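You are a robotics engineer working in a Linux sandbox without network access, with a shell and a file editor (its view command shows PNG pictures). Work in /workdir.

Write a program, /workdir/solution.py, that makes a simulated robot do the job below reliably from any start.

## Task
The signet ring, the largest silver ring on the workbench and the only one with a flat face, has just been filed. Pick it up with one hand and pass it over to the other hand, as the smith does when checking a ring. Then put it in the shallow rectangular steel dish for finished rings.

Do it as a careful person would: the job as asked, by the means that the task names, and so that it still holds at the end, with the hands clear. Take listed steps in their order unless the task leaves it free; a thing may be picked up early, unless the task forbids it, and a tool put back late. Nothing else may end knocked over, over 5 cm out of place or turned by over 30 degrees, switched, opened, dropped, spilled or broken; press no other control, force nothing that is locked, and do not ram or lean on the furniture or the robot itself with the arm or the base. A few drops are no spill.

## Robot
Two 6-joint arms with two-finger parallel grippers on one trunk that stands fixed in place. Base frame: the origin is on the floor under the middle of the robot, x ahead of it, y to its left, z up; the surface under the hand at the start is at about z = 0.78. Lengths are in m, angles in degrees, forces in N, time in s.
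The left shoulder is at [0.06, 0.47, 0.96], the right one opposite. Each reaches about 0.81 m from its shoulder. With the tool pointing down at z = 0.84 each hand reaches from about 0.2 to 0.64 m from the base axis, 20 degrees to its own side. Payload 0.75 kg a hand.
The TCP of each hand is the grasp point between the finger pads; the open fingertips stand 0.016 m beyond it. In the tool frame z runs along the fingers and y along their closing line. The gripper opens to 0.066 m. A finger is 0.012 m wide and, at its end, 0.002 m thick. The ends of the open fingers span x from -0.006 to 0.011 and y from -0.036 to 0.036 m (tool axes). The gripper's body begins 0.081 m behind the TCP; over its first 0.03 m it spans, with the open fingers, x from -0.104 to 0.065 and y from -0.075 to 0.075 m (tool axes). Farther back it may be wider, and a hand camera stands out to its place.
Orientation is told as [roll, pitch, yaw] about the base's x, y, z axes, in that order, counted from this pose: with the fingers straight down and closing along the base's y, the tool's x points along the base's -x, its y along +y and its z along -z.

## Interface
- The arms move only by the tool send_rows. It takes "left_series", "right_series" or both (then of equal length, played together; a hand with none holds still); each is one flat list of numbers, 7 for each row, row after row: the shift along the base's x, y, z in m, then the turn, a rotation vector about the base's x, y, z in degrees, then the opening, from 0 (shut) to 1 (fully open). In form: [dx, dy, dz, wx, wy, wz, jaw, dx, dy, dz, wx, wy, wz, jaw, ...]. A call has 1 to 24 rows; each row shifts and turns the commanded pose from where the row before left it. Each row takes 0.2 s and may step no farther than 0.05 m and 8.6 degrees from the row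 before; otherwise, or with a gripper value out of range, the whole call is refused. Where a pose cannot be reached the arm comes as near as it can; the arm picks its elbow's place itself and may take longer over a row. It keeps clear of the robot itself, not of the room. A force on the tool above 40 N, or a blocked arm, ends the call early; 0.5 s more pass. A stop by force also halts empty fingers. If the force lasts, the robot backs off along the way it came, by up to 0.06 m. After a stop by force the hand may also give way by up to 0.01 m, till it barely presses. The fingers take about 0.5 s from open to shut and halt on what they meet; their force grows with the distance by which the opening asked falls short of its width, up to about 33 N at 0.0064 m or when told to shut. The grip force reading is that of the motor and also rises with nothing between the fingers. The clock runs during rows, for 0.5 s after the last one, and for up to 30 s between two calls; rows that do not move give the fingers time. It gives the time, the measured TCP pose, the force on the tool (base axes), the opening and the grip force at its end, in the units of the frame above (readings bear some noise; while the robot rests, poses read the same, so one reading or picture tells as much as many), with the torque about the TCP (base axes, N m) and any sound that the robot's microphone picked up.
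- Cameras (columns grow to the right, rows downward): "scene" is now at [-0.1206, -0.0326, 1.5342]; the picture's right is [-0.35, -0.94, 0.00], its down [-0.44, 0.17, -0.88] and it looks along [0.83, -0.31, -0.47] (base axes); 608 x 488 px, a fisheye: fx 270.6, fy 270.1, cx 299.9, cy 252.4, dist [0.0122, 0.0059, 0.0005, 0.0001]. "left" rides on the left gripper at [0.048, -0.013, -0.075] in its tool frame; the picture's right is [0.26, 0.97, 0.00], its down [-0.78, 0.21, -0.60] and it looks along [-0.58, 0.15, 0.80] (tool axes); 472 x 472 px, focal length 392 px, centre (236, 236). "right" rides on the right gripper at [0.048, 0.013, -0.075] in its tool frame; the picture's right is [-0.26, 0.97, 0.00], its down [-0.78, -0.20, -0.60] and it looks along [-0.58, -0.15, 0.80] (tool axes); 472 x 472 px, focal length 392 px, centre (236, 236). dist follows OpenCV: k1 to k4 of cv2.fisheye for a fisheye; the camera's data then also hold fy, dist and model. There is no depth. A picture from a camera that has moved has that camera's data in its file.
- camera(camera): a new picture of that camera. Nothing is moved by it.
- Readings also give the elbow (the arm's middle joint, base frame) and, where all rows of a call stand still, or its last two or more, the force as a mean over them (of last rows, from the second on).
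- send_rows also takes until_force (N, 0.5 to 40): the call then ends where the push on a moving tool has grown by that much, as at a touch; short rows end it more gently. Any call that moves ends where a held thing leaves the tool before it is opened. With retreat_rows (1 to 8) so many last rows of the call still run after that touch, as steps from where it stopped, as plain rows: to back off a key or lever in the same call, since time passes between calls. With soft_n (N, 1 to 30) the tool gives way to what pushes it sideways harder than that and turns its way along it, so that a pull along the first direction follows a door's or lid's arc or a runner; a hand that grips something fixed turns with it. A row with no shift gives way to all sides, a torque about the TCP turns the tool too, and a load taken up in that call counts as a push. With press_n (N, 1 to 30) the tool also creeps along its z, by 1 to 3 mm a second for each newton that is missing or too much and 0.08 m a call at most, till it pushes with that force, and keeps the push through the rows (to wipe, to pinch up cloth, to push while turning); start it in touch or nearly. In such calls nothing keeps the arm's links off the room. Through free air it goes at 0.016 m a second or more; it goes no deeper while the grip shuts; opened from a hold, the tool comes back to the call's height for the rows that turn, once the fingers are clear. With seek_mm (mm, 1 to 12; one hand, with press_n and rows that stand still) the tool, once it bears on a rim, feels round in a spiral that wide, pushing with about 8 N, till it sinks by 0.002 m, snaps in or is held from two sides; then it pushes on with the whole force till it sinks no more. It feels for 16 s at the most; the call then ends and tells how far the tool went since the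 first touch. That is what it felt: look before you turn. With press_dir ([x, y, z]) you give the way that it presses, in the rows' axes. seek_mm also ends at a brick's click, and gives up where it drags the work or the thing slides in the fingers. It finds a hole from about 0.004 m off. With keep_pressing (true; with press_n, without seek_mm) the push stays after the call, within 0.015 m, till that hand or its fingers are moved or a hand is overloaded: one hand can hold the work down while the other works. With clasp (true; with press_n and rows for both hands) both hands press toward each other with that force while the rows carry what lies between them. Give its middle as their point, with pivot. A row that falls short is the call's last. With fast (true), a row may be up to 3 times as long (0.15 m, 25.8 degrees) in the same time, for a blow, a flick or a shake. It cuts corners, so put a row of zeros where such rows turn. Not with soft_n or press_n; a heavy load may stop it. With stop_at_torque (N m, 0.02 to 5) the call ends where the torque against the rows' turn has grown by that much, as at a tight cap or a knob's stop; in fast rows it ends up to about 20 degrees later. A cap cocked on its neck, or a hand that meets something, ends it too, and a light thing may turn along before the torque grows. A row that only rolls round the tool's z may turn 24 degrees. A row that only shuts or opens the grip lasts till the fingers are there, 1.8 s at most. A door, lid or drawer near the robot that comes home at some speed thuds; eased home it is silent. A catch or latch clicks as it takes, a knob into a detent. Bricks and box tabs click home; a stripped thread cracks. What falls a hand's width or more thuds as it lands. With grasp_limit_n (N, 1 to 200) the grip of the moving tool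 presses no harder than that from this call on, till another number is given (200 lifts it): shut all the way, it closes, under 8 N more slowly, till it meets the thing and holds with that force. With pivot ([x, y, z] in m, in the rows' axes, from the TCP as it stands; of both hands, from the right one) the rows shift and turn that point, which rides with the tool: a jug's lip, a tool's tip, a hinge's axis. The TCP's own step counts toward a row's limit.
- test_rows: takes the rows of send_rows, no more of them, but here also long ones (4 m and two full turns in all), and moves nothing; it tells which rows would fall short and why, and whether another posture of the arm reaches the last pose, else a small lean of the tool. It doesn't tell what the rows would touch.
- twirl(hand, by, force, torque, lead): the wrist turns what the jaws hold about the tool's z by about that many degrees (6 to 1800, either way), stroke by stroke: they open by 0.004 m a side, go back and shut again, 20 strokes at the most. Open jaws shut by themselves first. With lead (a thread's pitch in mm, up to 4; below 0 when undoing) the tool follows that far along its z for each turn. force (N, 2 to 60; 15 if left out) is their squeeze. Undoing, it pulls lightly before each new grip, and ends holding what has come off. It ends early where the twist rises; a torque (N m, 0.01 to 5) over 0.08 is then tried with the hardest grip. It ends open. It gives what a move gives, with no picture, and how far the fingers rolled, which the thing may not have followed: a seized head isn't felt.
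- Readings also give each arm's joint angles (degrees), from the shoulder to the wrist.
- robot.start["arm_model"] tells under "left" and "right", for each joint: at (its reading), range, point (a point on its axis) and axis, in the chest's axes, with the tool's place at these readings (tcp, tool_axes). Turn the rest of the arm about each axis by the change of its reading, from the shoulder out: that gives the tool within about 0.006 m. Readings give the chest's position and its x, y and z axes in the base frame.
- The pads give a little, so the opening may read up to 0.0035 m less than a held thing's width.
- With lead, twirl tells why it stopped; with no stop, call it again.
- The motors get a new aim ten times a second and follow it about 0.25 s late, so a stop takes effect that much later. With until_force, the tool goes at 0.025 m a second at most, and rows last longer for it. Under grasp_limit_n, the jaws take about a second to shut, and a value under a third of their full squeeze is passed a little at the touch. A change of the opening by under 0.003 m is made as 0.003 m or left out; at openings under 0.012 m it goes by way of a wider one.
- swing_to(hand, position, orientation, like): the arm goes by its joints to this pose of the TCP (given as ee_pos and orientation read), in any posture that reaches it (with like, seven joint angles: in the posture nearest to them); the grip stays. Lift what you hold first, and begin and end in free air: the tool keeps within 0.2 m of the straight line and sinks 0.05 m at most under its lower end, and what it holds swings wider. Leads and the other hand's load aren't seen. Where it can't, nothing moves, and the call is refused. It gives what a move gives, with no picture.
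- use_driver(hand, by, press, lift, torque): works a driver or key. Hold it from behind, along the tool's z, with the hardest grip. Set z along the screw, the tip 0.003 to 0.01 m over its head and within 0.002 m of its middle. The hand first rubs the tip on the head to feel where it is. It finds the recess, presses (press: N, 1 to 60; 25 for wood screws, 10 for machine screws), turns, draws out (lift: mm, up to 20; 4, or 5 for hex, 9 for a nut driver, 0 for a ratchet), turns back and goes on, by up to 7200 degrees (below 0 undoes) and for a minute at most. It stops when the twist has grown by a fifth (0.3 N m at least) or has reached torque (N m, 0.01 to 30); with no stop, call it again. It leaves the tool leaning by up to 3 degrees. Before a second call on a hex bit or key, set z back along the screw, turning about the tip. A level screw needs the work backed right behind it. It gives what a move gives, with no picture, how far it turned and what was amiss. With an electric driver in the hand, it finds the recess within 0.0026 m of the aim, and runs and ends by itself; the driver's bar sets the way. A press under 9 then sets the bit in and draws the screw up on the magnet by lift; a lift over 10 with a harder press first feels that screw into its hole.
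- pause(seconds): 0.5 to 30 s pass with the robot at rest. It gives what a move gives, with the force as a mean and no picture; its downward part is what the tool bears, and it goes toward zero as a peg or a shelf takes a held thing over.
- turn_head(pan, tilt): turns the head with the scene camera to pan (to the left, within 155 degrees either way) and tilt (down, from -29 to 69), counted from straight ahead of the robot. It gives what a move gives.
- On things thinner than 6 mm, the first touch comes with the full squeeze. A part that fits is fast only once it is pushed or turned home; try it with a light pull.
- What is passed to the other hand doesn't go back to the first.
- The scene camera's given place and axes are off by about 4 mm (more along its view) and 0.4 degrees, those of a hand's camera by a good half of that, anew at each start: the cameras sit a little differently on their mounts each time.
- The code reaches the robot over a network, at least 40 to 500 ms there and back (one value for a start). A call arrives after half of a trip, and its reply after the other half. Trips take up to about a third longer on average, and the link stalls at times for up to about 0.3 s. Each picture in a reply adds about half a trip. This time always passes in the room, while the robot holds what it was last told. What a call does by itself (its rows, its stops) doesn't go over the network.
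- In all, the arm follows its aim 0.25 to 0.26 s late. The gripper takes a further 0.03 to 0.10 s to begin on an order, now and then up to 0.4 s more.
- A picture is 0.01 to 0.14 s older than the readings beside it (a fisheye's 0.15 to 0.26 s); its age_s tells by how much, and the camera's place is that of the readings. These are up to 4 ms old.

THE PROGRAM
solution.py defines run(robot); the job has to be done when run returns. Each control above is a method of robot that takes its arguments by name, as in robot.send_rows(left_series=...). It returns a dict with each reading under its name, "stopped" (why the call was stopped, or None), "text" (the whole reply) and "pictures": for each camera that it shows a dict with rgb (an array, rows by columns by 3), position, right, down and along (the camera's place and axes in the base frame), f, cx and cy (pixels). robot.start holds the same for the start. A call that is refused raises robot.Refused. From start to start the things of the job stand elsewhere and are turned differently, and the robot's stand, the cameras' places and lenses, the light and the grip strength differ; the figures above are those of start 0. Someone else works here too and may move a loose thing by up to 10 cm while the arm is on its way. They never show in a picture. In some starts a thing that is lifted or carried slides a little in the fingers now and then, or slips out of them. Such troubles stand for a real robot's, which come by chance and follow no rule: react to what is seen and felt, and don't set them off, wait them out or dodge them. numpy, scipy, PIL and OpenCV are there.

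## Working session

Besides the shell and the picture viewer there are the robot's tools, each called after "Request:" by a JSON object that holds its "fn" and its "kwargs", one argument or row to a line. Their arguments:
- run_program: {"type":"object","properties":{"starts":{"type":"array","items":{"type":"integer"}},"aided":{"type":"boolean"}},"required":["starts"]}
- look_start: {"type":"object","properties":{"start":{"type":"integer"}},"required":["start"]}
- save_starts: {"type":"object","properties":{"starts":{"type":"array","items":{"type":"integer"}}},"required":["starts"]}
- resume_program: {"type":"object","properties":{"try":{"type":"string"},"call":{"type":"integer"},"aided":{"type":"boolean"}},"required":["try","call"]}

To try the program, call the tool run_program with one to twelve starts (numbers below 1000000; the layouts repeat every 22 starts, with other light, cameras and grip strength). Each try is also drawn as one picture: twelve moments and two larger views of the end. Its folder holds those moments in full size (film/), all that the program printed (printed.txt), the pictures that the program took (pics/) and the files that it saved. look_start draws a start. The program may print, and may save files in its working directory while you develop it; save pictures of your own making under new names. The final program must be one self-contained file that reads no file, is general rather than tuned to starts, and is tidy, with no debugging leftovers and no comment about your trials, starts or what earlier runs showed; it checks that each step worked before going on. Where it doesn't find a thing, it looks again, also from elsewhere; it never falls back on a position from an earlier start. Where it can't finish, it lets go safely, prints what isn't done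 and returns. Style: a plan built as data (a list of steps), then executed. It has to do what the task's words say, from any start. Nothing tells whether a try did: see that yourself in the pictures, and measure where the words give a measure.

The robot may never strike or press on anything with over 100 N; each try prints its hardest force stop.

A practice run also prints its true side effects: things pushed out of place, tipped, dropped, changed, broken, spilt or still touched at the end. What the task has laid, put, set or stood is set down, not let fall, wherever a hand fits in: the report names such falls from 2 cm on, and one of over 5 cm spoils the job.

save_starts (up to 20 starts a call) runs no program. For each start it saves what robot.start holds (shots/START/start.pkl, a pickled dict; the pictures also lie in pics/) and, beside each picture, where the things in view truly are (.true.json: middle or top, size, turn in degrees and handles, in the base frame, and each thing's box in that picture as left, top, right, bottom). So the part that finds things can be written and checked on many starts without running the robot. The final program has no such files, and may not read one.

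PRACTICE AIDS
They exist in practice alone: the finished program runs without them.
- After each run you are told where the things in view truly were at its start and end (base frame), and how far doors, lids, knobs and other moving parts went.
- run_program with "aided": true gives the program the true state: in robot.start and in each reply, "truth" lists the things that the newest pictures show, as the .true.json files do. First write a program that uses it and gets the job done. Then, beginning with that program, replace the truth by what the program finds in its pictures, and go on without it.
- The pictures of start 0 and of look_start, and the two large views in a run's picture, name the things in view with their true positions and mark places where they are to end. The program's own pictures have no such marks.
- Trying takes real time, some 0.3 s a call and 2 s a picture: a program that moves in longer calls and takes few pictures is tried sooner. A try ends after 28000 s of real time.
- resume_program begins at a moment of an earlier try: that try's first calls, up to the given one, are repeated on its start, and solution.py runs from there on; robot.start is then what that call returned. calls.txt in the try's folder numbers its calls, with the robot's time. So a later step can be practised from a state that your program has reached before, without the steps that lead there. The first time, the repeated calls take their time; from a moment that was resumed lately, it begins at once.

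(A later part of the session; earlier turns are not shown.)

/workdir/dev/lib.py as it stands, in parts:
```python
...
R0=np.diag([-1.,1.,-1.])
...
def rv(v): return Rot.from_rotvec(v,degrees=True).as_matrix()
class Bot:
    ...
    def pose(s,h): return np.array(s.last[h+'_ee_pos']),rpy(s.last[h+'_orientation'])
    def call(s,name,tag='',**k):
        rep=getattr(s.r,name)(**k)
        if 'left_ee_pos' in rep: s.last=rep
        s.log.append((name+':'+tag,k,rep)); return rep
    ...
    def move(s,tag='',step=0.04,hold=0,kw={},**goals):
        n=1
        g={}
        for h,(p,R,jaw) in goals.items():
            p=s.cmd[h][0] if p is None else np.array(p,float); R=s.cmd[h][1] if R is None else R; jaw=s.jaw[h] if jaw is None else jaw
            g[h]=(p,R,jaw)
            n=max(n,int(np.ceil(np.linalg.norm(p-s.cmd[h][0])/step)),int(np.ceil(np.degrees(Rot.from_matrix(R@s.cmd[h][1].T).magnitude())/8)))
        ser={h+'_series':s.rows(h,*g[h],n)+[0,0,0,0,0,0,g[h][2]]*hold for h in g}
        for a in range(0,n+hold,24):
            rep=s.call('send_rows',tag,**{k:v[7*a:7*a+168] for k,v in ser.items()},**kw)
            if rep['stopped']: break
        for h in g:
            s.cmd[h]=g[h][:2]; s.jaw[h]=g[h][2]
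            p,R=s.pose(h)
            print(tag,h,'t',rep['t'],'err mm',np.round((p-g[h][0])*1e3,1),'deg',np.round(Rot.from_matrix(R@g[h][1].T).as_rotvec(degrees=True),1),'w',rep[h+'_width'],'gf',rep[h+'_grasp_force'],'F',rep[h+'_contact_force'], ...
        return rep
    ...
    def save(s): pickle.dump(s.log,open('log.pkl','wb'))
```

View /workdir/viz/a.png

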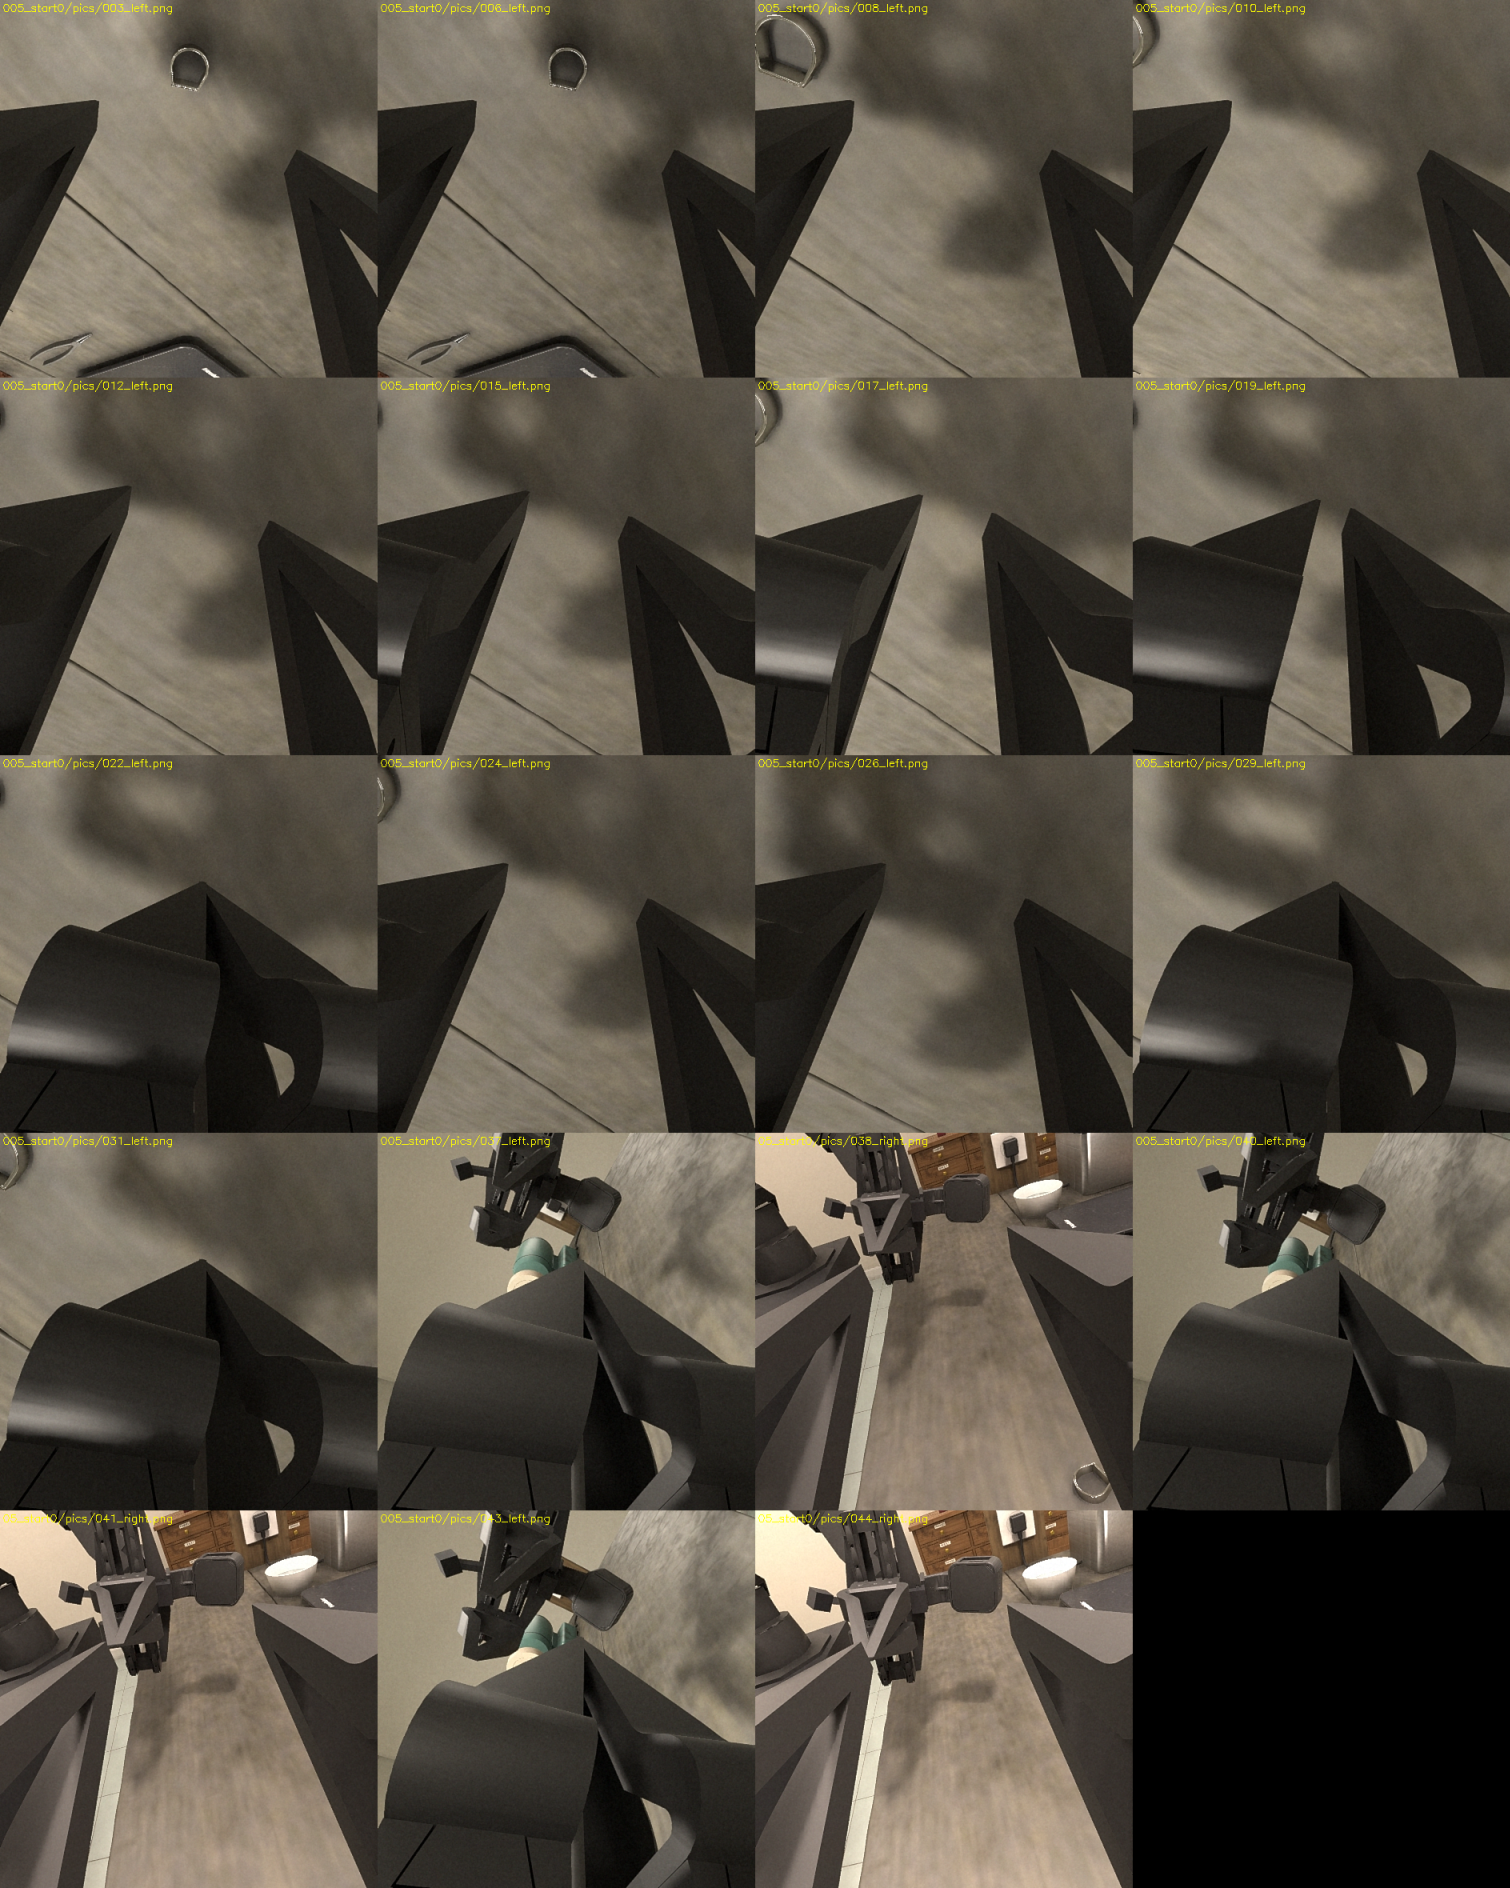

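```bash
cd /workdir; python3 -c "
import pickle,json,numpy as np
L=pickle.load(open('runs/005_start0/log.pkl','rb'))
std=('t:','left_','right_','chest','head')
for n,k,r in L:
    ex=[l for l in r['text'].split('\n') if not l.startswith(std) and l!='taken']
    if ex: print(n,ex, [x for x in r.keys() if not x.startswith(('left_','right_','chest','head'))])
print()
for s in range(22):
    ring=dish=None
    for ss in (s,s+22):
        if ss>=40: continue
        for t in json.load(open(f'shots/{ss}/pics/000_scene.true.json'))['things']:
            if 'signet' in t['name']: ring=t
            if 'steel dish' in t['name']: dish=t
    f=lambda t,y: None if t is None else (t['centre'][:2],round(float(np.hypot(t['centre'][0]-0.06,t['centre'][1]-y)),3))
    print(s,f(ring,0.47),f(dish,-0.47))
"
```

```text
send_rows:park ["right joints allow a turn about the tool's z of: [140.0, -200.0]"] ['stopped', 'text', 't', "right joints allow a turn about the tool's z of", 'truth', 'pictures']
send_rows:h0.12 ["left joints allow a turn about the tool's z of: [30.0, -20.0]"] ['stopped', 'text', 't', "left joints allow a turn about the tool's z of", 'truth', 'pictures']
send_rows:h0.12 ["left joints allow a turn about the tool's z of: [30.0, -20.0]"] ['stopped', 'text', 't', "left joints allow a turn about the tool's z of", 'truth', 'pictures']
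send_rows:h0.06 ["left joints allow a turn about the tool's z of: [270.0, -80.0]"] ['stopped', 'text', 't', "left joints allow a turn about the tool's z of", 'truth', 'pictures']
send_rows:h0.03 ['left hand out of reach, approached as far as the arm can: row 1 (row 1: joint 2 at its end (1 is at the shoulder); short by 0.016 m and 3.0 degrees)', "left joints allow a turn about the tool's z of: [260.0, -80.0]"] ['stopped', 'text', 't', 'left hand out of reach, approached as far as the arm can', "left joints allow a turn about the tool's z of", 'truth', 'pictures']
send_rows:j0.7 ["left joints allow a turn about the tool's z of: [260.0, -80.0]"] ['stopped', 'text', 't', "left joints allow a turn about the tool's z of", 'truth', 'pictures']
send_rows:j0.5 ["left joints allow a turn about the tool's z of: [260.0, -80.0]"] ['stopped', 'text', 't', "left joints allow a turn about the tool's z of", 'truth', 'pictures']
send_rows:j0.35 ["left joints allow a turn about the tool's z of: [260.0, -80.0]"] ['stopped', 'text', 't', "left joints allow a turn about the tool's z of", 'truth', 'pictures']
send_rows:j0.15 ["left joints allow a turn about the tool's z of: [260.0, -80.0]"] ['stopped', 'text', 't', "left joints allow a turn about the tool's z of", 'truth', 'pictures']
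send_rows:j0.0 ["left joints allow a turn about the tool's z of: [260.0, -80.0]"] ['stopped', 'text', 't', "left joints allow a turn about the tool's z of", 'truth', 'pictures']
send_rows:j0.7 ["left joints allow a turn about the tool's z of: [260.0, -80.0]"] ['stopped', 'text', 't', "left joints allow a turn about the tool's z of", 'truth', 'pictures']
send_rows:down ["left joints allow a turn about the tool's z of: [260.0, -80.0]"] ['stopped', 'text', 't', "left joints allow a turn about the tool's z of", 'truth', 'pictures']
send_rows:shut ["left joints allow a turn about the tool's z of: [260.0, -80.0]"] ['stopped', 'text', 't', "left joints allow a turn about the tool's z of", 'truth', 'pictures']
send_rows:up ['left hand out of reach, approached as far as the arm can: row 2 (row 2: joint 2 at its end (1 is at the shoulder); short by 0.019 m and 0.0 degrees)', "left joints allow a turn about the tool's z of: [260.0, -80.0]"] ['stopped', 'text', 't', 'left hand out of reach, approached as far as the arm can', "left joints allow a turn about the tool's z of", 'truth', 'pictures']
send_rows:hp ["left joints allow a turn about the tool's z of: [130.0, -210.0]", "right joints allow a turn about the tool's z of: [130.0, -210.0]"] ['stopped', 'text', 't', "left joints allow a turn about the tool's z of", "right joints allow a turn about the tool's z of", 'truth', 'pictures']
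send_rows:d0.1 ["right joints allow a turn about the tool's z of: [130.0, -210.0]"] ['stopped', 'text', 't', "right joints allow a turn about the tool's z of", 'truth', 'pictures']
send_rows:d0.06 ["right joints allow a turn about the tool's z of: [130.0, -210.0]"] ['stopped', 'text', 't', "right joints allow a turn about the tool's z of", 'truth', 'pictures']
send_rows:d0.04 ["right joints allow a turn about the tool's z of: [130.0, -210.0]"] ['stopped', 'text', 't', "right joints allow a turn about the tool's z of", 'truth', 'pictures']

0 ([0.434, 0.013], 0.591) ([0.629, -0.062], 0.7)
1 ([0.641, 0.146], 0.665) ([0.592, -0.061], 0.671)
2 ([0.487, -0.036], 0.662) ([0.607, -0.231], 0.597)
3 ([0.448, -0.066], 0.662) ([0.594, -0.172], 0.612)
4 None ([0.636, -0.081], 0.695)
5 ([0.637, 0.133], 0.668) ([0.597, -0.061], 0.675)
6 ([0.506, 0.174], 0.535) ([0.598, -0.243], 0.584)
7 ([0.488, 0.121], 0.552) ([0.585, -0.03], 0.685)
8 ([0.552, 0.1], 0.616) ([0.607, -0.175], 0.621)
9 ([0.529, 0.1], 0.597) ([0.587, -0.205], 0.59)
10 None ([0.606, -0.109], 0.655)
11 None ([0.664, -0.094], 0.711)
12 ([0.521, 0.066], 0.613) ([0.611, -0.202], 0.613)
13 ([0.661, 0.117], 0.697) ([0.596, -0.012], 0.705)
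14 ([0.577, 0.125], 0.622) ([0.599, -0.07], 0.671)
15 ([0.544, 0.012], 0.666) ([0.596, -0.137], 0.631)
16 ([0.679, 0.117], 0.713) ([0.613, -0.117], 0.656)
17 ([0.666, 0.154], 0.683) ([0.59, -0.028], 0.69)
18 None ([0.596, -0.083], 0.661)
19 ([0.548, -0.001], 0.678) ([0.625, -0.088], 0.682)
20 ([0.511, -0.01], 0.659) ([0.647, -0.109], 0.689)
21 ([0.523, 0.044], 0.629) ([0.67, -0.091], 0.718)
```

```bash
cd /workdir; cat >> dev/lib.py <<'E'
SH={'left':np.array([0.06,0.47,0.96]),'right':np.array([0.06,-0.47,0.96])}
def tilted(h,P,tilt,dyaw=0):
    az=np.degrees(np.arctan2(P[1]-SH[h][1],P[0]-SH[h][0]))
    return rv([0,0,az+dyaw])@rv([0,-tilt,0])@R0
E
cat > dev/e3.py <<'E'
def run(robot):
    b=Bot(robot)
    out=[]
    def rec(tag,h):
        p,R=b.pose(h); out.append(f"{tag:10s} t {b.last['t']:6.1f} cmd {np.round((b.cmd[h][0]-P)*1e3,1)} pos {np.round((p-P)*1e3,1)} rot {np.round(Rot.from_matrix(R@b.cmd[h][1].T).as_rotvec(degrees=True),1)} F {b.last[h+'_contact_force']}")
    try:
        for h,P,R in (('left',np.array([0.6,0.1,0.86]),None),('right',np.array([0.42,-0.02,0.95]),rv([0,90,0])@rv([90,0,0])@R0)):
            if R is None:
                R=tilted(h,P,35); b.move('park',right=([0.33,-0.3,1.0],R0,1))
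            else: b.move('park',left=([0.33,0.3,1.0],R0,1))
            b.move('go',**{h:(P,R,0.6)}); rec('go',h)
            for i in range(3): b.call('pause',seconds=1); rec('pause',h)
            for i in range(3): b.move('still',**{h:(None,None,None)}); rec('still',h)
            for ax in range(3):
                for d in (1,1,1,1,2,2,-1,-1,-1,-1,-2,-2):
                    b.move('s',**{h:(b.cmd[h][0]+np.eye(3)[ax]*d*1e-3,None,None)}); rec(f'ax{ax} {d}',h)
            b.call('pause',seconds=2); rec('pause',h)
    finally:
        b.save(); open('out.txt','w').write('\n'.join(out))
E
sed -i 's/^            print(tag,h,/            VERB and print(tag,h,/; s/^R0=/VERB=True\nR0=/' dev/lib.py
(cat dev/lib.py; echo VERB=False; cat dev/e3.py) > solution.py
```

```text
(no output)
```

Request:
{"fn": "run_program", "kwargs": {
  "starts": [2],
  "aided": true
}}

```text
start 2: the program ran to its end; ended at 86 s after 90 calls; force stops 0; side effects: none; picture: runs/006_start2/film.png
truly, at the start (base frame, m): polished signet ring middle [0.487, -0.036, 0.786], turned 150.0 degrees; steel dish middle [0.607, -0.231, 0.789], turned -13.0 degrees
truly, at the end (base frame, m): polished signet ring middle [0.487, -0.036, 0.786], turned 150.0 degrees; steel dish middle [0.607, -0.231, 0.789], turned -13.0 degrees; square needle file middle [0.761, 0.004, 0.783], turned 88.0 degrees; white rinse bowl middle [0.625, 0.455, 0.805], turned 90.0 degrees; round needle file middle [0.783, -0.004, 0.783], turned 91.0 degrees; pink plastic bowl middle [0.745, -0.235, 0.8], turned 90.0 degrees; borax cake middle [0.745, -0.235, 0.794], turned 90.0 degrees; flat needle file middle [0.805, -0.012, 0.783], turned 94.0 degrees; round-nose pliers handle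 middle [0.786, 0.161, 0.783], turned to 0.0 degrees (shut 0.0, open 28.0); round-nose pliers middle [0.779, 0.173, 0.784], turned -174.0 degrees; scale middle [0.725, 0.31, 0.789], turned 90.0 degrees
truly, parts that move: round-nose pliers handle turns from 0 (shut) to 28 (open) degrees: 0 at the start, 0 to 0 on the way, 0 at the end; flat-nose pliers handle turns from 0 (shut) to 28 (open) degrees: 0 at the start, 0 to 0 on the way, 0 at the end; scale tare button slides from 0 (shut) to 2 (open) mm: -0 at the start, -0 to -0 on the way, -0 at the end
```

```bash
cd /workdir; cat $(ls -d runs/* | tail -1)/out.txt | tr -s ' '
```

```text
go t 3.2 cmd [0. 0. 0.] pos [-6.1 4.3 1.5] rot [ 0. 1.3 -0.8] F [-18.0, 12.3, 1.9]
pause t 4.7 cmd [0. 0. 0.] pos [-5.1 3.5 1.7] rot [-0.3 1.2 -0.9] F [-15.8, 10.6, 2.7]
pause t 6.3 cmd [0. 0. 0.] pos [-4.7 3.4 1.9] rot [-0.3 1.2 -0.9] F [-14.2, 9.3, 3.0]
pause t 7.9 cmd [0. 0. 0.] pos [-4.5 3.2 1.9] rot [-0.3 1.1 -0.9] F [-12.7, 7.1, 2.1]
still t 8.7 cmd [0. 0. 0.] pos [-4.4 3.2 1.9] rot [-0.3 1.1 -0.9] F [-11.5, 7.6, 2.1]
still t 9.4 cmd [0. 0. 0.] pos [-4.3 3.2 1.9] rot [-0.3 1.1 -0.9] F [-10.4, 6.8, 1.9]
still t 10.2 cmd [0. 0. 0.] pos [-4.1 3.1 2. ] rot [-0.3 1.1 -0.9] F [-10.7, 6.2, 3.0]
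ax0 1 t 11.0 cmd [1. 0. 0.] pos [-3.5 2.6 1.7] rot [-0.4 1. -0.9] F [-19.6, 12.9, 1.0]
ax0 1 t 11.8 cmd [2. 0. 0.] pos [-2.7 2.3 1.4] rot [-0.4 0.9 -1. ] F [-20.4, 13.1, 0.7]
ax0 1 t 12.6 cmd [3. 0. 0.] pos [-2.5 2.2 1.6] rot [-0.5 0.9 -0.9] F [-18.6, 11.7, 0.6]
ax0 1 t 13.4 cmd [4. 0. 0.] pos [-0.7 2.3 2. ] rot [-0.5 0.7 -1. ] F [-22.1, 12.3, 0.9]
ax0 2 t 14.2 cmd [6. 0. 0.] pos [1.4 2.6 1.9] rot [-0.5 0.8 -0.9] F [-21.2, 13.1, 0.4]
ax0 2 t 14.9 cmd [8. 0. 0.] pos [3.4 1.5 1.9] rot [-0.5 0.8 -0.9] F [-21.0, 12.9, 1.0]
ax0 -1 t 15.7 cmd [7. 0. 0.] pos [3.5 1.4 1.9] rot [-0.5 0.8 -0.9] F [-12.1, 6.4, 1.2]
ax0 -1 t 16.5 cmd [6. 0. 0.] pos [3.6 1.5 1.8] rot [-0.5 0.8 -0.9] F [0.1, 0.2, 2.6]
ax0 -1 t 17.3 cmd [5. 0. 0.] pos [2.9 2. 0.4] rot [-0.4 1. -0.9] F [9.7, -6.4, 3.5]
ax0 -1 t 18.1 cmd [4. 0. 0.] pos [ 1.8 3. -2.2] rot [-0.2 1.3 -0.9] F [11.5, -6.0, 2.6]
ax0 -2 t 18.9 cmd [2. 0. 0.] pos [-0.1 3.6 -5.9] rot [-0.1 1.5 -0.8] F [13.5, -8.7, 1.8]
ax0 -2 t 19.6 cmd [0. 0. 0.] pos [ -3.4 3.8 -10.8] rot [ 0.2 1.8 -0.8] F [16.7, -9.9, -0.7]
ax1 1 t 20.4 cmd [0. 1. 0.] pos [ -4.5 4.3 -12.6] rot [ 0.3 2. -0.9] F [14.1, -10.2, -1.1]
ax1 1 t 21.2 cmd [0. 2. 0.] pos [ -4.8 4.6 -13.3] rot [ 0.3 2. -0.9] F [18.3, -12.1, -1.7]
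ax1 1 t 22.0 cmd [0. 3. 0.] pos [ -5.3 4.9 -14.3] rot [ 0.3 2.1 -0.9] F [18.1, -12.7, -2.0]
ax1 1 t 22.8 cmd [0. 4. 0.] pos [ -5.8 6.4 -16.2] rot [ 0.4 2.2 -0.9] F [19.0, -12.8, -1.9]
ax1 2 t 23.6 cmd [0. 6. 0.] pos [ -5.7 8. -17.4] rot [ 0.5 2.3 -0.9] F [18.9, -13.7, -3.2]
ax1 2 t 24.3 cmd [0. 8. 0.] pos [ -6.1 11.5 -20.8] rot [ 0.7 2.6 -0.9] F [21.7, -16.0, -4.8]
ax1 -1 t 25.1 cmd [0. 7. 0.] pos [ -6. 11.9 -20.8] rot [ 0.6 2.6 -0.8] F [9.3, -5.5, -5.8]
ax1 -1 t 25.9 cmd [0. 6. 0.] pos [ -6. 11.8 -20.5] rot [ 0.6 2.6 -0.8] F [8.9, -6.0, -5.7]
ax1 -1 t 26.7 cmd [0. 5. 0.] pos [ -6.3 11.2 -20.3] rot [ 0.5 2.5 -0.7] F [5.3, -2.3, -4.8]
ax1 -1 t 27.5 cmd [0. 4. 0.] pos [ -6.1 10.2 -19.3] rot [ 0.5 2.4 -0.7] F [-6.5, 5.4, -6.1]
ax1 -2 t 28.3 cmd [0. 2. 0.] pos [ -5.9 8. -16.6] rot [ 0.4 2.2 -0.8] F [-7.9, 6.6, -5.6]
ax1 -2 t 29.1 cmd [0. 0. 0.] pos [ -5.8 6.1 -14.9] rot [ 0.3 2.1 -0.8] F [-9.1, 6.9, -5.5]
ax2 1 t 29.8 cmd [0. 0. 1.] pos [ -5. 5. -12.6] rot [ 0.2 1.9 -0.8] F [-11.1, 7.9, -3.6]
ax2 1 t 30.6 cmd [0. 0. 2.] pos [ -5.1 4.9 -12.4] rot [ 0.3 2. -0.8] F [-11.1, 7.0, -4.4]
ax2 1 t 31.4 cmd [0. 0. 3.] pos [ -5.3 5. -12.2] rot [ 0.3 2.1 -0.8] F [-8.4, 7.0, -5.5]
ax2 1 t 32.2 cmd [0. 0. 4.] pos [ -5.3 4.9 -11.9] rot [ 0.3 2.1 -0.8] F [-6.7, 5.7, -4.6]
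ax2 2 t 33.0 cmd [0. 0. 6.] pos [ -5.8 5.1 -11.9] rot [ 0.4 2.2 -0.8] F [-6.4, 5.2, -6.2]
ax2 2 t 33.8 cmd [0. 0. 8.] pos [ -6. 5.1 -10.8] rot [ 0.5 2.3 -0.8] F [-6.8, 4.2, -6.1]
ax2 -1 t 34.5 cmd [0. 0. 7.] pos [ -5.8 4.9 -10.3] rot [ 0.5 2.3 -0.8] F [-6.4, 4.4, -5.3]
ax2 -1 t 35.3 cmd [0. 0. 6.] pos [-5.4 4.9 -9.9] rot [ 0.4 2.2 -0.8] F [6.0, -3.1, -1.7]
ax2 -1 t 36.1 cmd [0. 0. 5.] pos [-5.4 4.8 -9.6] rot [ 0.4 2.2 -0.8] F [6.2, -3.1, -2.6]
ax2 -1 t 36.9 cmd [0. 0. 4.] pos [-5.4 4.5 -9.5] rot [ 0.4 2.2 -0.8] F [6.8, -3.3, -1.1]
ax2 -2 t 37.7 cmd [0. 0. 2.] pos [-4.9 4.2 -9. ] rot [ 0.3 2. -0.8] F [5.5, -3.8, -1.1]
ax2 -2 t 38.5 cmd [0. 0. 0.] pos [-4.3 3.9 -8.6] rot [ 0.1 1.8 -0.8] F [3.8, -3.3, 0.5]
pause t 41.0 cmd [0. 0. 0.] pos [-4.2 3.8 -8.4] rot [ 0.1 1.8 -0.8] F [2.8, -2.8, 0.2]
go t 47.4 cmd [0. 0. 0.] pos [-2.7 -1.9 0.4] rot [-1.6 0.3 -0. ] F [-4.5, -3.5, 4.8]
pause t 49.0 cmd [0. 0. 0.] pos [-2. -1.3 0.3] rot [-1.4 0.5 -0.2] F [-5.1, -4.8, 4.9]
pause t 50.6 cmd [0. 0. 0.] pos [-2. -1.2 0.1] rot [-1.4 0.5 -0.2] F [-4.4, -5.1, 4.7]
pause t 52.1 cmd [0. 0. 0.] pos [-2. -1.1 -0.2] rot [-1.4 0.5 -0.2] F [-3.9, -4.3, 3.6]
still t 52.9 cmd [0. 0. 0.] pos [-2. -0.9 -0.3] rot [-1.4 0.5 -0.3] F [-4.2, -3.8, 5.1]
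still t 53.7 cmd [0. 0. 0.] pos [-2. -0.9 -0.4] rot [-1.5 0.6 -0.2] F [-4.7, -4.6, 4.8]
still t 54.5 cmd [0. 0. 0.] pos [-2. -0.9 -0.5] rot [-1.5 0.6 -0.3] F [-4.8, -4.1, 4.3]
ax0 1 t 55.3 cmd [1. 0. 0.] pos [-2. -0.8 -0.6] rot [-1.5 0.6 -0.2] F [-6.1, -5.3, 5.2]
ax0 1 t 56.1 cmd [2. 0. 0.] pos [-1.8 -1.1 -1.6] rot [-1.6 0.7 -0.2] F [-13.2, -9.7, 5.0]
ax0 1 t 56.9 cmd [3. 0. 0.] pos [-1.3 -0.7 -1.6] rot [-1.6 0.7 -0.2] F [-13.6, -8.5, 5.0]
ax0 1 t 57.6 cmd [4. 0. 0.] pos [-0.1 -0.2 -1.4] rot [-1.5 0.6 -0.2] F [-13.4, -8.1, 5.1]
ax0 2 t 58.4 cmd [6. 0. 0.] pos [ 1.8 -0.3 -1.6] rot [-1.5 0.6 -0.2] F [-13.4, -8.3, 4.8]
ax0 2 t 59.2 cmd [8. 0. 0.] pos [ 4. -0.4 -1.8] rot [-1.6 0.7 -0.2] F [-12.9, -9.0, 5.6]
ax0 -1 t 60.0 cmd [7. 0. 0.] pos [ 4.2 -0.4 -1.7] rot [-1.6 0.6 -0.2] F [-7.7, -5.6, 5.0]
ax0 -1 t 60.8 cmd [6. 0. 0.] pos [ 4.2 -0.3 -1.8] rot [-1.6 0.6 -0.2] F [-1.0, -0.8, 3.3]
ax0 -1 t 61.6 cmd [5. 0. 0.] pos [ 4.4 -0.3 -1.8] rot [-1.5 0.6 -0.3] F [1.2, -0.1, 2.4]
ax0 -1 t 62.4 cmd [4. 0. 0.] pos [ 4.2 -0.5 -2.3] rot [-1.5 0.5 -0.4] F [5.7, 2.3, 2.1]
ax0 -2 t 63.1 cmd [2. 0. 0.] pos [ 3.1 -0.3 -3. ] rot [-1.6 0.7 -0.4] F [6.2, 3.6, 0.5]
ax0 -2 t 63.9 cmd [0. 0. 0.] pos [ 0.5 0.2 -5.1] rot [-1.6 0.8 -0.2] F [7.3, 3.7, 0.3]
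ax1 1 t 64.7 cmd [0. 1. 0.] pos [ 0. 0.3 -5.3] rot [-1.7 0.9 -0.3] F [4.8, 2.3, -0.4]
ax1 1 t 65.5 cmd [0. 2. 0.] pos [-0.9 1.1 -5.4] rot [-1.7 0.9 -0.3] F [1.1, -1.7, 0.2]
ax1 1 t 66.4 cmd [0. 3. 0.] pos [-0.9 1.2 -5.5] rot [-1.7 1. -0.2] F [0.9, -1.2, 0.5]
ax1 1 t 67.2 cmd [0. 4. 0.] pos [-1.9 2.7 -5.9] rot [-1.8 1. -0.2] F [-2.4, -3.8, 1.3]
ax1 2 t 68.0 cmd [0. 6. 0.] pos [-2.2 3.2 -6.3] rot [-1.9 1. -0.2] F [-10.1, -8.9, 2.4]
ax1 2 t 68.8 cmd [0. 8. 0.] pos [-2. 5.3 -4.6] rot [-1.8 0.8 -0.2] F [-10.6, -9.3, 3.7]
ax1 -1 t 69.6 cmd [0. 7. 0.] pos [-1.9 5.4 -4.5] rot [-1.8 0.8 -0.2] F [-9.4, -8.5, 3.2]
ax1 -1 t 70.3 cmd [0. 6. 0.] pos [-1.8 5.5 -4.4] rot [-1.8 0.8 -0.2] F [-4.3, -3.8, 1.5]
ax1 -1 t 71.1 cmd [0. 5. 0.] pos [-1.8 5.5 -4.4] rot [-1.8 0.8 -0.2] F [-3.6, -0.9, 2.3]
ax1 -1 t 71.9 cmd [0. 4. 0.] pos [-1.6 5.3 -4.6] rot [-1.8 0.8 -0.3] F [0.7, 2.8, 1.3]
ax1 -2 t 72.7 cmd [0. 2. 0.] pos [ 0.1 3.3 -5.1] rot [-1.7 0.8 -0.4] F [6.4, 6.5, 1.2]
ax1 -2 t 73.5 cmd [ 0. -0. 0.] pos [-0.4 2.1 -6.1] rot [-1.8 1. -0.4] F [6.0, 6.8, -1.1]
ax2 1 t 74.3 cmd [ 0. -0. 1.] pos [-0.5 1.8 -6.4] rot [-1.8 1. -0.3] F [7.4, 6.4, -1.0]
ax2 1 t 75.1 cmd [ 0. -0. 2.] pos [-0.6 1.5 -6.7] rot [-1.9 1.1 -0.3] F [6.8, 7.7, -2.7]
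ax2 1 t 75.9 cmd [ 0. -0. 3.] pos [-0.9 1.2 -7.2] rot [-1.9 1.1 -0.4] F [7.6, 7.5, -3.4]
ax2 1 t 76.7 cmd [ 0. -0. 4.] pos [-1.2 1. -7.3] rot [-2. 1.2 -0.4] F [5.4, 5.3, -3.8]
ax2 2 t 77.4 cmd [ 0. -0. 6.] pos [-1.5 1. -7.5] rot [-2.1 1.4 -0.2] F [7.4, 5.3, -5.8]
ax2 2 t 78.2 cmd [ 0. -0. 8.] pos [-1.7 0.9 -7.6] rot [-2.1 1.5 -0.2] F [10.1, 6.0, -6.5]
ax2 -1 t 79.0 cmd [ 0. -0. 7.] pos [-1.7 0.8 -7.6] rot [-2.1 1.5 -0.2] F [8.7, 5.7, -7.4]
ax2 -1 t 79.8 cmd [ 0. -0. 6.] pos [-1.7 0.6 -7.7] rot [-2.2 1.6 -0.3] F [10.4, 6.4, -5.4]
ax2 -1 t 80.6 cmd [ 0. -0. 5.] pos [-1.7 0.5 -7.7] rot [-2.2 1.6 -0.3] F [9.3, 6.4, -5.8]
ax2 -1 t 81.3 cmd [ 0. -0. 4.] pos [-1.5 0.5 -7.7] rot [-2.2 1.5 -0.3] F [9.2, 5.8, -3.4]
ax2 -2 t 82.1 cmd [ 0. -0. 2.] pos [-1.5 0.5 -7.7] rot [-2.2 1.2 -0.3] F [8.2, 5.1, -2.7]
ax2 -2 t 83.0 cmd [ 0. -0. 0.] pos [-1.5 0.4 -7.5] rot [-2. 1.1 -0.3] F [6.1, 4.7, 0.2]
pause t 85.6 cmd [ 0. -0. 0.] pos [-1.7 0.1 -7.7] rot [-2. 1.1 -0.3] F [4.9, 4.2, -0.7]
```

```bash
cd /workdir; cat > kin.py <<'E'
import numpy as np
from scipy.spatial.transform import Rotation as Rot
R0=np.diag([-1.,1.,-1.])
def rpy(o): return Rot.from_euler('xyz',o,degrees=True).as_matrix()@R0
J=[0,1,3,4,5,6]
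class Arm:
    def __init__(s,start,h):
        m=start['arm_model'][h]; c=np.array(start['chest position'])
        s.at=np.array(m['at'])[J]; s.pt=np.array(m['point'])[J]+c; s.ax=np.array(m['axis'])[J]; s.ax/=np.linalg.norm(s.ax,axis=1)[:,None]
        s.tcp=np.array(m['tcp'])+c; s.R=Rot.from_matrix(np.array(m['tool_axes']).T).as_matrix()
    def fk(s,q,jac=False):
        R=np.eye(3);t=np.zeros(3);A=[];P=[]
        for a,p,d in zip(s.ax,s.pt,np.asarray(q)-s.at):
            A.append(R@a);P.append(R@p+t)
            M=Rot.from_rotvec(a*d,degrees=True).as_matrix()
            t=t+R@(p-M@p);R=R@M
        p=R@s.tcp+t
        if jac:
            A=np.array(A);return p,R@s.R,np.vstack([np.cross(A,p-np.array(P)).T,A.T])
        return p,R@s.R
    def ik(s,p,R,q):
        q=np.array(q,float)
        for i in range(30):
            p0,R1,Jm=s.fk(q,True)
            e=np.r_[p-p0,Rot.from_matrix(R@R1.T).as_rotvec()]
            if np.abs(e).max()<1e-7:break
            q+=np.degrees(np.linalg.solve(Jm.T@Jm+1e-7*np.eye(6),Jm.T@e))
        return q
E
python3 -c "
import pickle,numpy as np
from kin import *
np.set_printoptions(precision=2,suppress=True,linewidth=200)
L=pickle.load(open('runs/006_start2/log.pkl','rb'))
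st=L[0][2]
arms={h:Arm(st,h) for h in('left','right')}
cmd={h:[np.array(st[h+'_ee_pos']),rpy(st[h+'_orientation'])] for h in arms}
for i,(n,k,r) in enumerate(L[1:]):
    for h in arms:
        if h+'_series' in k:
            for row in np.reshape(k[h+'_series'],(-1,7)):
                cmd[h][0]=cmd[h][0]+row[:3];cmd[h][1]=Rot.from_rotvec(row[3:6],degrees=True).as_matrix()@cmd[h][1]
    h='left' if i<45 else 'right'
    q=np.array(r[h+'_joint angles'])[J];A=arms[h]
    qm=A.ik(np.array(r[h+'_ee_pos']),rpy(r[h+'_orientation']),q);qc=A.ik(*cmd[h],q)
    if i%2: print(i,h[0],'qc',qc,'qm-qc',qm-qc,'fkerr',(A.fk(q)[0]-r[h+'_ee_pos'])*1e3)
"
```

```text
1 l qc [34.4  46.13 63.64  0.01 35.28 -0.07] qm-qc [-0.4  -1.23  1.6   2.18  0.76 -2.33] fkerr [ 0.25 -0.47  0.85]
3 l qc [34.4  46.13 63.64  0.01 35.28 -0.07] qm-qc [-0.48 -1.03  1.27  2.61  0.61 -2.75] fkerr [-0.39 -0.54 -0.03]
5 l qc [34.4  46.13 63.64  0.01 35.28 -0.07] qm-qc [-0.48 -1.    1.25  2.62  0.5  -2.76] fkerr [ 0.45  0.27 -0.28]
7 l qc [34.4  46.13 63.64  0.01 35.28 -0.07] qm-qc [-0.49 -0.94  1.12  2.62  0.57 -2.77] fkerr [0.53 0.11 0.31]
9 l qc [34.28 46.5  62.93  0.13 35.62 -0.26] qm-qc [-0.37 -1.01  1.45  2.44  0.11 -2.6 ] fkerr [ 0.52 -0.27  0.96]
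11 l qc [34.17 46.87 62.21  0.24 35.96 -0.45] qm-qc [-0.37 -1.16  1.69  2.44 -0.19 -2.61] fkerr [ 0.06 -0.2   0.01]
13 l qc [33.93 47.64 60.74  0.46 36.67 -0.82] qm-qc [-0.32 -1.    1.37  2.41  0.08 -2.43] fkerr [ 0.11  0.18 -0.16]
15 l qc [34.05 47.25 61.48  0.36 36.31 -0.64] qm-qc [-0.45 -0.57  0.57  2.53  0.45 -2.63] fkerr [ 0.29 -0.07  0.63]
17 l qc [34.17 46.87 62.21  0.24 35.96 -0.45] qm-qc [-0.59 -0.15  0.38  2.65  0.73 -2.85] fkerr [-0.08 -0.1   0.18]
19 l qc [34.4  46.13 63.64  0.01 35.28 -0.07] qm-qc [-0.57  0.57  0.48  2.58  0.6  -2.73] fkerr [0.59 0.01 0.71]
21 l qc [34.23 45.88 64.11  0.19 35.06 -0.36] qm-qc [-0.4   0.77  0.52  2.52  0.55 -2.63] fkerr [0.5  0.24 0.19]
23 l qc [34.05 45.63 64.58  0.36 34.83 -0.65] qm-qc [-0.33  0.97  0.67  2.46  0.42 -2.53] fkerr [ 0.14  0.02 -0.38]
25 l qc [33.7  45.15 65.51  0.73 34.4  -1.24] qm-qc [-0.41  1.43  0.54  2.51  0.6  -2.65] fkerr [ 0.19 -0.42  0.56]
27 l qc [33.88 45.39 65.05  0.54 34.61 -0.94] qm-qc [-0.63  1.14  1.02  2.81  0.41 -3.01] fkerr [-0.07 -0.6  -0.22]
29 l qc [34.05 45.63 64.58  0.36 34.83 -0.65] qm-qc [-0.61  0.87  1.38  2.55  0.11 -2.68] fkerr [0.31 0.19 0.34]
31 l qc [34.4  46.13 63.64  0.01 35.28 -0.07] qm-qc [-0.63  0.34  1.63  2.68 -0.03 -2.87] fkerr [ 0.02 -0.21  0.06]
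33 l qc [34.4  45.97 63.53  0.01 35.54 -0.07] qm-qc [-0.57  0.51  1.24  2.59  0.09 -2.74] fkerr [ 0.18  0.37 -0.3 ]
35 l qc [34.4  45.81 63.43  0.01 35.81 -0.07] qm-qc [-0.56  0.64  1.26  2.57  0.04 -2.7 ] fkerr [-0.45 -0.48  0.44]
37 l qc [34.4  45.5  63.21  0.01 36.34 -0.07] qm-qc [-0.53  0.85  1.33  2.5   0.06 -2.62] fkerr [ 0.06 -0.4   0.23]
39 l qc [34.4  45.66 63.32  0.01 36.07 -0.07] qm-qc [-0.55  0.71  1.06  2.52  0.38 -2.64] fkerr [-0.14 -0.46  0.01]
41 l qc [34.4  45.81 63.43  0.01 35.81 -0.07] qm-qc [-0.51  0.52  0.97  2.49  0.56 -2.59] fkerr [ 0.11 -0.22 -0.2 ]
43 l qc [34.4  46.13 63.64  0.01 35.28 -0.07] qm-qc [-0.53  0.16  0.85  2.55  0.53 -2.66] fkerr [ 0.16 -0.33  0.79]
45 r qc [ 32.24  -6.3  108.82   0.02  77.52  32.18] qm-qc [ 0.21 -0.4   0.23 -0.08 -0.15  0.02] fkerr [ 0.06 -0.43  0.33]
47 r qc [ 34.83  37.    98.49 116.42  66.44  38.84] qm-qc [ 0.07 -1.08  0.82 -0.86 -1.37  1.08] fkerr [0.04 0.06 0.5 ]
49 r qc [ 34.83  37.    98.49 116.42  66.44  38.84] qm-qc [ 0.09 -1.    0.79 -0.82 -1.36  1.03] fkerr [ 0.24 -0.16 -0.23]
51 r qc [ 34.83  37.    98.49 116.42  66.44  38.84] qm-qc [ 0.11 -0.99  0.75 -0.88 -1.46  1.13] fkerr [ 0.24 -0.36 -0.03]
53 r qc [ 34.75  37.11  98.27 116.31  66.43  38.98] qm-qc [ 0.2  -1.07  0.96 -0.75 -1.45  0.97] fkerr [ 0.24 -0.46  0.17]
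55 r qc [ 34.61  37.33  97.82 116.09  66.42  39.26] qm-qc [ 0.3  -1.09  1.24 -0.61 -1.45  0.83] fkerr [ 0.43  0.06 -0.01]
57 r qc [ 34.39  37.66  97.13 115.77  66.41  39.68] qm-qc [ 0.33 -1.02  1.16 -0.54 -1.41  0.73] fkerr [ 0.06 -0.13  0.28]
59 r qc [ 34.31  37.77  96.9  115.66  66.4   39.82] qm-qc [ 0.22 -0.91  0.86 -0.79 -1.49  1.  ] fkerr [ 0.25 -0.27  0.43]
61 r qc [ 34.46  37.55  97.36 115.87  66.41  39.54] qm-qc [ 0.09 -0.65  0.42 -0.82 -1.5   1.08] fkerr [ 0.27 -0.38 -0.24]
63 r qc [ 34.68  37.22  98.04 116.2   66.43  39.12] qm-qc [-0.   -0.37  0.11 -0.87 -1.57  1.25] fkerr [ 0.34 -0.38 -0.35]
65 r qc [ 34.94  37.08  98.34 116.48  66.33  38.88] qm-qc [ 0.01 -0.22  0.32 -0.86 -1.43  1.19] fkerr [ 0.49 -0.15 -0.09]
67 r qc [ 35.15  37.23  98.02 116.59  66.13  38.97] qm-qc [-0.07 -0.37  0.62 -1.   -1.32  1.2 ] fkerr [ 0.04  0.19 -0.16]
69 r qc [ 35.47  37.46  97.54 116.76  65.81  39.1 ] qm-qc [-0.07 -0.54  1.07 -0.98 -1.28  0.95] fkerr [0.12 0.05 0.23]
71 r qc [ 35.57  37.54  97.38 116.82  65.71  39.14] qm-qc [ 0.03 -0.64  0.82 -1.02 -1.48  1.08] fkerr [ 0.38 -0.03  0.11]
73 r qc [ 35.36  37.38  97.7  116.71  65.92  39.05] qm-qc [ 0.25 -0.49  0.47 -0.92 -1.71  1.2 ] fkerr [ 0.28 -0.13  0.01]
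75 r qc [ 35.04  37.16  98.18 116.53  66.23  38.92] qm-qc [ 0.24 -0.15  0.07 -0.69 -1.77  1.17] fkerr [-0.23 -0.02  0.47]
77 r qc [ 34.83  36.87  98.5  116.37  66.38  38.96] qm-qc [ 0.32  0.12  0.03 -0.7  -1.74  1.2 ] fkerr [ 0.32 -0.42  0.4 ]
79 r qc [ 34.83  36.6   98.51 116.27  66.27  39.21] qm-qc [ 0.31  0.33  0.28 -0.49 -1.66  0.8 ] fkerr [ 0.16 -0.05  0.43]
81 r qc [ 34.83  36.21  98.52 116.11  66.1   39.59] qm-qc [ 0.28  0.69  0.27 -0.66 -1.47  0.9 ] fkerr [ 0.2  -0.07 -0.03]
83 r qc [ 34.83  36.08  98.52 116.06  66.04  39.72] qm-qc [ 0.27  0.79  0.34 -0.62 -1.41  0.88] fkerr [ 0.16  0.12 -0.13]
85 r qc [ 34.83  36.34  98.52 116.17  66.15  39.46] qm-qc [ 0.27  0.44  0.47 -0.69 -1.64  1.14] fkerr [ 0.65 -0.41  0.37]
87 r qc [ 34.83  36.74  98.51 116.32  66.32  39.09] qm-qc [ 0.25  0.07  0.44 -0.84 -1.8   1.19] fkerr [ 0.45 -0.41  0.36]
89 r qc [ 34.83  37.    98.49 116.42  66.44  38.84] qm-qc [ 0.23 -0.18  0.56 -0.81 -1.73  1.13] fkerr [ 0.36 -0.22  0.27]
```

```bash
cd /workdir; cat > dev/e4.py <<'E'
def run(robot):
    b=Bot(robot); out=[]
    np.set_printoptions(precision=2,suppress=True,linewidth=200)
    try:
        for h,P,R in (('left',np.array([0.58,0.1,0.9]),None),('right',np.array([0.42,-0.02,0.98]),rv([0,90,0])@rv([90,0,0])@R0)):
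            if R is None:
                R=tilted(h,P,35); b.move('park',right=([0.33,-0.3,1.0],R0,1))
            else: b.move('park',left=([0.33,0.3,1.0],R0,1))
            A=Arm(robot.start,h)
            b.move('go',**{h:(P,R,0.6)})
            q0=A.ik(P,R,np.array(b.last[h+'_joint angles'])[J])
            amp=np.array([2,2.5,-3,6,5,-6.])
            for s in (1,0,-1,-0.5,0,0.5,0.6,0.7,1,0.5,0,-0.1,-0.2):
                qc=q0+s*amp
                b.move('s',**{h:(*A.fk(qc),None)},hold=1)
                q=A.ik(*b.pose(h),np.array(b.last[h+'_joint angles'])[J])
                out.append(f'{h[0]} {s:5.1f} d {qc-q}')
    finally:
        b.save(); open('out.txt','w').write('\n'.join(out))
E
(cat dev/lib.py kin.py; echo VERB=False; cat dev/e4.py) > solution.py
```

```text
(no output)
```

Request:
{"fn": "run_program", "kwargs": {
  "starts": [2,5,8]
}}

```text
start 2: the program ran to its end; ended at 35 s after 30 calls; force stops 0; side effects: none; picture: runs/007_start2/film.png
truly, at the start (base frame, m): polished signet ring middle [0.487, -0.036, 0.786], turned 150.0 degrees; steel dish middle [0.607, -0.231, 0.789], turned -13.0 degrees
truly, at the end (base frame, m): polished signet ring middle [0.487, -0.036, 0.786], turned 150.0 degrees; steel dish middle [0.607, -0.231, 0.789], turned -13.0 degrees; square needle file middle [0.761, 0.004, 0.783], turned 88.0 degrees; white rinse bowl middle [0.625, 0.455, 0.805], turned 90.0 degrees; round needle file middle [0.783, -0.004, 0.783], turned 91.0 degrees; pink plastic bowl middle [0.745, -0.235, 0.8], turned 90.0 degrees; borax cake middle [0.745, -0.235, 0.794], turned 90.0 degrees; flat needle file middle [0.805, -0.012, 0.783], turned 94.0 degrees; round-nose pliers handle middle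 [0.786, 0.161, 0.783], turned to 0.0 degrees (shut 0.0, open 28.0); scale middle [0.725, 0.31, 0.789], turned 90.0 degrees; round-nose pliers middle [0.779, 0.173, 0.784], turned -174.0 degrees
truly, parts that move: round-nose pliers handle turns from 0 (shut) to 28 (open) degrees: 0 at the start, 0 to 0 on the way, 0 at the end; scale tare button slides from 0 (shut) to 2 (open) mm: -0 at the start, -0 to -0 on the way, -0 at the end; flat-nose pliers handle turns from 0 (shut) to 28 (open) degrees: 0 at the start, 0 to 0 on the way, 0 at the end

start 5: the program ran to its end; ended at 36 s after 30 calls; force stops 0; side effects: none; picture: runs/007_start5/film.png
truly, at the start (base frame, m): polished signet ring middle [0.637, 0.132, 0.786], turned 95.0 degrees; steel dish middle [0.597, -0.061, 0.789], turned 119.0 degrees; square needle file middle [0.761, 0.204, 0.783], turned 88.0 degrees; round needle file middle [0.783, 0.196, 0.783], turned 91.0 degrees
truly, at the end (base frame, m): polished signet ring middle [0.637, 0.132, 0.786], turned 95.0 degrees; steel dish middle [0.597, -0.061, 0.789], turned 119.0 degrees; pink plastic bowl middle [0.745, -0.035, 0.8], turned 90.0 degrees; borax cake middle [0.745, -0.035, 0.794], turned 90.0 degrees; square needle file middle [0.761, 0.204, 0.783], turned 88.0 degrees; polishing mop middle [0.73, -0.333, 0.888], turned to -0.0 degrees (shut 0.0, open 360.0); round needle file middle [0.783, 0.196, 0.783], turned 91.0 degrees
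truly, parts that move: polishing mop turns from 0 (shut) to 360 (open) degrees: -0 at the start, -0 to -0 on the way, -0 at the end; flat-nose pliers handle turns from 0 (shut) to 28 (open) degrees: 0 at the start, 0 to 0 on the way, 0 at the end; round-nose pliers handle turns from 0 (shut) to 28 (open) degrees: 0 at the start, 0 to 0 on the way, 0 at the end; tweezers arm turns from 0 (shut) to 4 (open) degrees: 0 at the start, 0 to 0 on the way, 0 at the end

start 8: the program ran to its end; ended at 42 s after 30 calls; force stops 0; side effects: none; picture: runs/007_start8/film.png
truly, at the start (base frame, m): polished signet ring middle [0.552, 0.1, 0.786], turned 65.0 degrees; steel dish middle [0.607, -0.175, 0.789], turned -109.0 degrees
truly, at the end (base frame, m): polished signet ring middle [0.552, 0.1, 0.786], turned 65.0 degrees; steel dish middle [0.607, -0.175, 0.789], turned -109.0 degrees; pink plastic bowl middle [0.745, -0.135, 0.8], turned 90.0 degrees; borax cake middle [0.745, -0.135, 0.794], turned 90.0 degrees; square needle file middle [0.761, 0.104, 0.783], turned 88.0 degrees; round needle file middle [0.783, 0.096, 0.783], turned 91.0 degrees; flat needle file middle [0.805, 0.088, 0.783], turned 94.0 degrees; white rinse bowl middle [0.625, 0.555, 0.805], turned 90.0 degrees
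truly, parts that move: polishing mop turns from 0 (shut) to 360 (open) degrees: -0 at the start, -0 to -0 on the way, -0 at the end; round-nose pliers handle turns from 0 (shut) to 28 (open) degrees: 0 at the start, 0 to 0 on the way, 0 at the end; flat-nose pliers handle turns from 0 (shut) to 28 (open) degrees: 0 at the start, 0 to 0 on the way, 0 at the end; tweezers arm turns from 0 (shut) to 4 (open) degrees: 0 at the start, 0 to 0 on the way, 0 at the end
```

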